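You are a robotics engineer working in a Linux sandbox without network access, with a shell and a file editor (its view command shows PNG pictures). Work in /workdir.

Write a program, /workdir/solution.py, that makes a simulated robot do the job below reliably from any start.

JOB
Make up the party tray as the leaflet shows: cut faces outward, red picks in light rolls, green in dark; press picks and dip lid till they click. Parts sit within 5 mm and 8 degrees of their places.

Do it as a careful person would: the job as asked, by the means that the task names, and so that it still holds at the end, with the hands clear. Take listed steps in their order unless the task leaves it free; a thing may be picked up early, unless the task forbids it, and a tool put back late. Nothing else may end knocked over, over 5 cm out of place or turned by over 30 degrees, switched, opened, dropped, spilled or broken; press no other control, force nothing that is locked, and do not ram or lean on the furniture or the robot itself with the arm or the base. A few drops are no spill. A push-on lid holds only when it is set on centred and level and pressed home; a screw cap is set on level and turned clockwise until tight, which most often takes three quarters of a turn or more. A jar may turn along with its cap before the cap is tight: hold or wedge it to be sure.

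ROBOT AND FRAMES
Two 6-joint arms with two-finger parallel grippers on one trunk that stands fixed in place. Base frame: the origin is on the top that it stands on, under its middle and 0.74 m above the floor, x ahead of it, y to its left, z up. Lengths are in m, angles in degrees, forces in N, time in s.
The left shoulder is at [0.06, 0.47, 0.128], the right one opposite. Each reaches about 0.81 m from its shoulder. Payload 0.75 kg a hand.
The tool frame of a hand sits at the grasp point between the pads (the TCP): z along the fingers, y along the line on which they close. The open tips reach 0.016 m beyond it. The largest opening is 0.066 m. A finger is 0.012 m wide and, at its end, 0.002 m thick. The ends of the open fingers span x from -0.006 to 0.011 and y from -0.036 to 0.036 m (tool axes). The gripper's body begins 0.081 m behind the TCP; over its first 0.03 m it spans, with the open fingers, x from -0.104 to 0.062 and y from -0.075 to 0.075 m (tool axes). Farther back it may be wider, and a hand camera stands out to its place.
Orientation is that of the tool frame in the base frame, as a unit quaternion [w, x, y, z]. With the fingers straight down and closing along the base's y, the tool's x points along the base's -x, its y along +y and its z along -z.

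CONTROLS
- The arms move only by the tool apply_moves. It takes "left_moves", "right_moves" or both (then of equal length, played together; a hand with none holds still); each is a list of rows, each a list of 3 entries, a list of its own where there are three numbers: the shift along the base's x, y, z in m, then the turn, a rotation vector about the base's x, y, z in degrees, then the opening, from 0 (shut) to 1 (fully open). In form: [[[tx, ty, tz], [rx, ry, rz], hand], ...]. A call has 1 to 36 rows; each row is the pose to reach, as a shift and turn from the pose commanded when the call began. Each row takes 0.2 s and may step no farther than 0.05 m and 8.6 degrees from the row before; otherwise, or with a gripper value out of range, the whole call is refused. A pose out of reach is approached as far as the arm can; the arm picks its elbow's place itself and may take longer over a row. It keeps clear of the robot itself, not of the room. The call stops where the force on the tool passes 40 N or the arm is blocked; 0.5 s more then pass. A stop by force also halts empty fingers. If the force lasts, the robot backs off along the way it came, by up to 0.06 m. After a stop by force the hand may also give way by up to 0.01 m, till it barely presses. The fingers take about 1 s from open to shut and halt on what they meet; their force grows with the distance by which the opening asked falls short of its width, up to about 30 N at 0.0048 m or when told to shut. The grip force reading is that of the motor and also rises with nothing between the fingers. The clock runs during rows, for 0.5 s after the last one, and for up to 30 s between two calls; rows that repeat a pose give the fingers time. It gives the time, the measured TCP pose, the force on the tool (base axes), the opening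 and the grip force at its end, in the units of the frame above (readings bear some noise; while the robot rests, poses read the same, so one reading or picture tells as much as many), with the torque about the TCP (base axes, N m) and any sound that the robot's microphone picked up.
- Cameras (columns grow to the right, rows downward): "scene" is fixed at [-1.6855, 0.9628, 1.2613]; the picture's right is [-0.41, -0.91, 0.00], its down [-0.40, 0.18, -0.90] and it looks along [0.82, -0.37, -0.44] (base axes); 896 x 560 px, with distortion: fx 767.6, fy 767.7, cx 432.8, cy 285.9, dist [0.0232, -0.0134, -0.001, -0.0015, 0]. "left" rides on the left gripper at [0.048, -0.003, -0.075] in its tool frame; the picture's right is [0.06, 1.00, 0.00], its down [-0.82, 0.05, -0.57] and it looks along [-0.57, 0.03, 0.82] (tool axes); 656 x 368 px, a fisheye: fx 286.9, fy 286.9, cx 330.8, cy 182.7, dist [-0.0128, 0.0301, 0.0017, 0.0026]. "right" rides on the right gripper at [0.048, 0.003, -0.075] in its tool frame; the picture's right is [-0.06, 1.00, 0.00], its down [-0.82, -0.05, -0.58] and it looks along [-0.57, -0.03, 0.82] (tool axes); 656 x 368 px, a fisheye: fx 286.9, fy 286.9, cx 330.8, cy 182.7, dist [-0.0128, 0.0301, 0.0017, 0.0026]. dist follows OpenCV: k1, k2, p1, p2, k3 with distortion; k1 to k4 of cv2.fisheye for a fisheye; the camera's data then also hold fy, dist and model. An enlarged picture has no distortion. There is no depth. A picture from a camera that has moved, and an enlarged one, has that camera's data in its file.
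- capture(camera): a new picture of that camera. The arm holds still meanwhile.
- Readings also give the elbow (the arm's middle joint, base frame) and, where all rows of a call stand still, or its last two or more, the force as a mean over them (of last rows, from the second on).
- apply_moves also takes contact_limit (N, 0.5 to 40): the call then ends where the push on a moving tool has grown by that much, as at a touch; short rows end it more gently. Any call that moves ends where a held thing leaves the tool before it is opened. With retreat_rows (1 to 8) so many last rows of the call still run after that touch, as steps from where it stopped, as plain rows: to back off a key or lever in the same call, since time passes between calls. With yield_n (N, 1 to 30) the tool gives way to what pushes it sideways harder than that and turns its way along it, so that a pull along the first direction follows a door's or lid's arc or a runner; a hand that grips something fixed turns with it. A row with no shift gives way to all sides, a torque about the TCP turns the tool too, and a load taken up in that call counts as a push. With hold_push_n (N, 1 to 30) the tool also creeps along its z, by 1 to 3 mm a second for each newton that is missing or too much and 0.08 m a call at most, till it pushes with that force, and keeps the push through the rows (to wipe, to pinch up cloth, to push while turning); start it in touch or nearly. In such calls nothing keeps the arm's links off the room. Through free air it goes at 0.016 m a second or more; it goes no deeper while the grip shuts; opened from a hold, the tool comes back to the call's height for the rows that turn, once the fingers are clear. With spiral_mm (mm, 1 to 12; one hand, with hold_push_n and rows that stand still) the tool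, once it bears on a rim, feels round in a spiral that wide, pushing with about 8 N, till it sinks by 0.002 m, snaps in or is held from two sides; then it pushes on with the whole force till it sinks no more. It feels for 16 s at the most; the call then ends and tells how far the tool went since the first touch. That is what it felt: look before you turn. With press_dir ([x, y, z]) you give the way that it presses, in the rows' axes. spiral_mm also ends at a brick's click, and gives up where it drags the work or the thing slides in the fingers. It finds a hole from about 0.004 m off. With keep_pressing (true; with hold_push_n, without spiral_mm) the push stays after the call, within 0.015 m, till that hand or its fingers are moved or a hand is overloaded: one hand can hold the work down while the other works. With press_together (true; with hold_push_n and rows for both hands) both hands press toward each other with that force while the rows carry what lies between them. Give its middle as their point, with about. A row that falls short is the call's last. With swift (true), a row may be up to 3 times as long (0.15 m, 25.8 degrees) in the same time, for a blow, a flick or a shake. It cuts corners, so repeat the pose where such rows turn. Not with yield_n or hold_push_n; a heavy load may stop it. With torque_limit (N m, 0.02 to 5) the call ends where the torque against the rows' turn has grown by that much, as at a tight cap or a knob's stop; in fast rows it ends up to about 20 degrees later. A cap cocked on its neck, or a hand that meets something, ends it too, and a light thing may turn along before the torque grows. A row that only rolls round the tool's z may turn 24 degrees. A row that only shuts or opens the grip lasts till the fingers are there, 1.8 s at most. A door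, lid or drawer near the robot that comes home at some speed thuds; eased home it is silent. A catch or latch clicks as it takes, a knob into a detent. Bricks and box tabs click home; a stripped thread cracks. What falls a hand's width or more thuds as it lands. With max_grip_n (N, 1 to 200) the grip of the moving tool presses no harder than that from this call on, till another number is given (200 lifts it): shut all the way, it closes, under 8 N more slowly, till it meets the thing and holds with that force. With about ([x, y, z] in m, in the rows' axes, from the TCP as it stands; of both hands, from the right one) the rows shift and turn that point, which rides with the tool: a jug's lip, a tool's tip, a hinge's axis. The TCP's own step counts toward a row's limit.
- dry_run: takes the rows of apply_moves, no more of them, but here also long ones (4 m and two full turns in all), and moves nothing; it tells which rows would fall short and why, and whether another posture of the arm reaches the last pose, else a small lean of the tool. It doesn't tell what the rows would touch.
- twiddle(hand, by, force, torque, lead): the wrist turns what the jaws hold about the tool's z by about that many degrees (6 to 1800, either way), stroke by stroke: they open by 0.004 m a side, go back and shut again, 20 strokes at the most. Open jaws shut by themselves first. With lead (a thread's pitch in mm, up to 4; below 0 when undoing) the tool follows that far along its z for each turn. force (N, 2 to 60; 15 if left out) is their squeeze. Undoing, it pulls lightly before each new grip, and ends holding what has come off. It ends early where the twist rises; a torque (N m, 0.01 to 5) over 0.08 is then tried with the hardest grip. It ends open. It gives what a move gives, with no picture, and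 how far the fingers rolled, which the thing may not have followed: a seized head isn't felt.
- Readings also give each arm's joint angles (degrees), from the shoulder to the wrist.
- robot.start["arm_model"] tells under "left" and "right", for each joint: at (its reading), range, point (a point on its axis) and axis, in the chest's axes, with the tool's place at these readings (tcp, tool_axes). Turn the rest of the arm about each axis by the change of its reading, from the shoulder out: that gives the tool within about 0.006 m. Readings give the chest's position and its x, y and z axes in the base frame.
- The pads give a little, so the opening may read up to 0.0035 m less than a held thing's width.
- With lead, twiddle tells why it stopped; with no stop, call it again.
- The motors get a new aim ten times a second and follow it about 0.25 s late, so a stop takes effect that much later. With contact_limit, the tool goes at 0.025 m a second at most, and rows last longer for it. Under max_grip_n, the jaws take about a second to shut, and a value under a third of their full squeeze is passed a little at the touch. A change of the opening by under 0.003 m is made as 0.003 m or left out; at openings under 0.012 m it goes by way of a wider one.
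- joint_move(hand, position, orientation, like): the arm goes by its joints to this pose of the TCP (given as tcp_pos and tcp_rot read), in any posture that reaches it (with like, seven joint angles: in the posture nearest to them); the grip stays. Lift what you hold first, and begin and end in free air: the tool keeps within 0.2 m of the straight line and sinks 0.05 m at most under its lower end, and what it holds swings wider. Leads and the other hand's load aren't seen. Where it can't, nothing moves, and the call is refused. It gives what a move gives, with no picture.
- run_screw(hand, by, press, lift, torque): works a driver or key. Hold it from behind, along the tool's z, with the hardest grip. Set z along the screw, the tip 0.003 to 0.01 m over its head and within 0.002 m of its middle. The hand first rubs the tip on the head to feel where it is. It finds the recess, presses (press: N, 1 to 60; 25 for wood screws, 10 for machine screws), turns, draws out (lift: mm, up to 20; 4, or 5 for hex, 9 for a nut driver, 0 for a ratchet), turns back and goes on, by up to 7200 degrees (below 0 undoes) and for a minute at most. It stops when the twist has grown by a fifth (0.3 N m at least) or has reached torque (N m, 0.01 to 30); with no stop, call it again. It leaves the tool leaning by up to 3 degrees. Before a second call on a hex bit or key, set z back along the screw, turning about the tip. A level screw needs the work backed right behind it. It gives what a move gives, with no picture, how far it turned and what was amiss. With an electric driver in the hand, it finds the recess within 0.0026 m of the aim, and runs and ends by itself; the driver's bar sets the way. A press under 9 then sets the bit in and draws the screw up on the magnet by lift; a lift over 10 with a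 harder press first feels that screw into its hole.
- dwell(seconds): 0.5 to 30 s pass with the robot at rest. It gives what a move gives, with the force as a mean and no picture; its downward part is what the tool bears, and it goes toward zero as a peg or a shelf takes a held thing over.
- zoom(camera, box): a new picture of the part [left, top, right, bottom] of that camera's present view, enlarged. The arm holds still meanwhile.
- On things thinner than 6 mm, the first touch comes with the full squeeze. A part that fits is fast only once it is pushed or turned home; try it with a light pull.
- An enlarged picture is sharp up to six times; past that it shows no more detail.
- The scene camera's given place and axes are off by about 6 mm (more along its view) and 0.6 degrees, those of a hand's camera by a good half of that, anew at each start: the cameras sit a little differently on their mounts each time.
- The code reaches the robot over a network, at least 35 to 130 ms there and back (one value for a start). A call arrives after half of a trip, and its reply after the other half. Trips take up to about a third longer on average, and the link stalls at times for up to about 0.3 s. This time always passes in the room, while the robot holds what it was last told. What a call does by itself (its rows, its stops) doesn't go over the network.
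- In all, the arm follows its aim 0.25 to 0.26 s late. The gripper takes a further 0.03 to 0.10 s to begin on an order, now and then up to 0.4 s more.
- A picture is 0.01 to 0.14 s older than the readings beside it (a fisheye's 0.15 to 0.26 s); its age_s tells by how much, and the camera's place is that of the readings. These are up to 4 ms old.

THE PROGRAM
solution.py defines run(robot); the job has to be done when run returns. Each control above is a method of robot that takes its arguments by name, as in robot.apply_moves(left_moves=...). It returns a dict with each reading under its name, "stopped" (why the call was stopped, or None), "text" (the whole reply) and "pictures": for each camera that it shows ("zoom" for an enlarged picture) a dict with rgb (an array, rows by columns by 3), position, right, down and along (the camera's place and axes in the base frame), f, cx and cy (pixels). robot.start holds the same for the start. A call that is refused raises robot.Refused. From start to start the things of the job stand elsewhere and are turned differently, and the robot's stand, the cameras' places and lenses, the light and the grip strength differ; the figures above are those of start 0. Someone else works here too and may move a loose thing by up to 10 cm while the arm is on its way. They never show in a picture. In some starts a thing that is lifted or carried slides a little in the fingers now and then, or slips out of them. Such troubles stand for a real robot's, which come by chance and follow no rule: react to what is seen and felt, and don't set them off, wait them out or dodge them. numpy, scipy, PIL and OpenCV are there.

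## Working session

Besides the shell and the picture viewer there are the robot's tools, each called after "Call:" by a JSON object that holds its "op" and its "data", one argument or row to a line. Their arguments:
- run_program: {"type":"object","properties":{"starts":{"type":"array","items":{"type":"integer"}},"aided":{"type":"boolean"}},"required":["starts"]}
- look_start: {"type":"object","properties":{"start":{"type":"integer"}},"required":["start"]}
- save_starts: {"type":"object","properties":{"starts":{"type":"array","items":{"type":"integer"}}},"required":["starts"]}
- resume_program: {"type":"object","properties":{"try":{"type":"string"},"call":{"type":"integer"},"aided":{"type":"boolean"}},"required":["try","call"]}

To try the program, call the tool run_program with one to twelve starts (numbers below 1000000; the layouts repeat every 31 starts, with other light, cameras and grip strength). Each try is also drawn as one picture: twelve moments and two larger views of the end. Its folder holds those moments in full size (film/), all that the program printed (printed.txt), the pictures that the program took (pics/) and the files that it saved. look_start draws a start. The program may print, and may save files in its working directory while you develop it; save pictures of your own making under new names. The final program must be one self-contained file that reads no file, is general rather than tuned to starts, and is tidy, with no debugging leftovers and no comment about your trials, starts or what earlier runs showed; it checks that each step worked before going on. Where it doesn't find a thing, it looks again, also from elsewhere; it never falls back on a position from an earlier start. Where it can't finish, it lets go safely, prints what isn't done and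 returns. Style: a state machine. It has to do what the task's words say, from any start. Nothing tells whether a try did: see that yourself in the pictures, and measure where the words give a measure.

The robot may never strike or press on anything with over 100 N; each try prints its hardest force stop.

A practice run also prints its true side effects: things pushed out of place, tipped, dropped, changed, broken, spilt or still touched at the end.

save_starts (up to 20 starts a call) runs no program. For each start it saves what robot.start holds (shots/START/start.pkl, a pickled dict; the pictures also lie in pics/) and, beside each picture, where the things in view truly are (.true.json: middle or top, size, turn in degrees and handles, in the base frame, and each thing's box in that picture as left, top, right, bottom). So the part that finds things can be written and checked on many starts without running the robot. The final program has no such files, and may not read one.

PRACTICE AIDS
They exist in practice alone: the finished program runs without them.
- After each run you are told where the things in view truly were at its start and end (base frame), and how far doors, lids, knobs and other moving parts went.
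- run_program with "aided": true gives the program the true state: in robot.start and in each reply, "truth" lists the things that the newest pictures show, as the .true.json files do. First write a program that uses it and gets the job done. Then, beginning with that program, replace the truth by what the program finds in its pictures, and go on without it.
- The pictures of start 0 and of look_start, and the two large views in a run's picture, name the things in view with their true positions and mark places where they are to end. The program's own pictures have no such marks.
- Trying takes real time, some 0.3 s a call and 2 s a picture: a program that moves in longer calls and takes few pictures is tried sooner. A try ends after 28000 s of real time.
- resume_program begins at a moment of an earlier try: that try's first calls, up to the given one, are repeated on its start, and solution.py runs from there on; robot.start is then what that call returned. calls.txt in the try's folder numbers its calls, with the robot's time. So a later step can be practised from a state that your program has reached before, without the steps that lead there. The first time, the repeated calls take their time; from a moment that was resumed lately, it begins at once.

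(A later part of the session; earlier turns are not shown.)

View /workdir/v/final_check5.png

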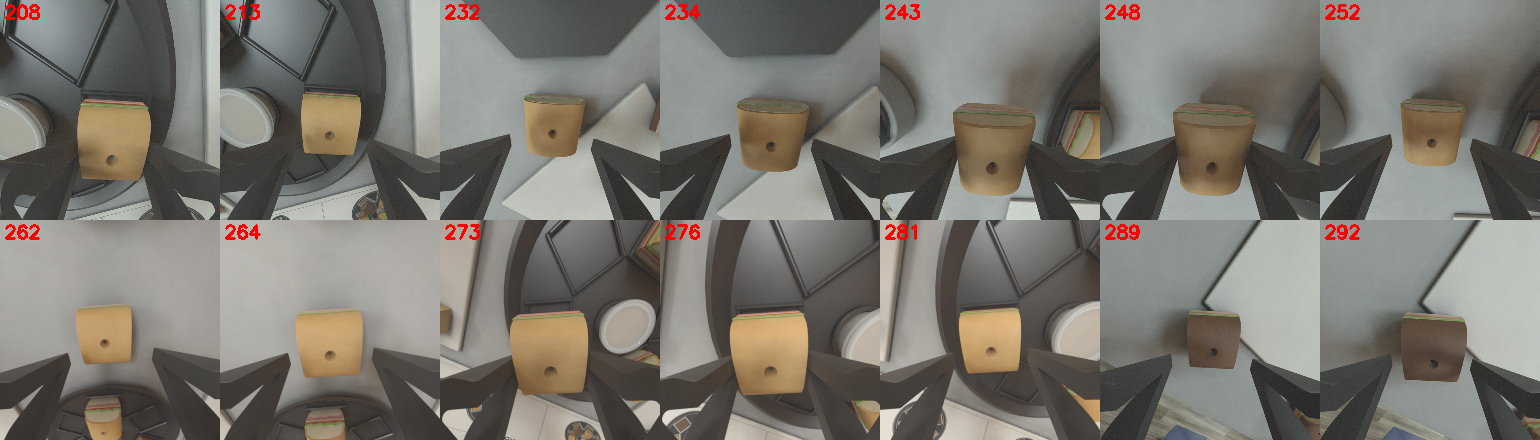

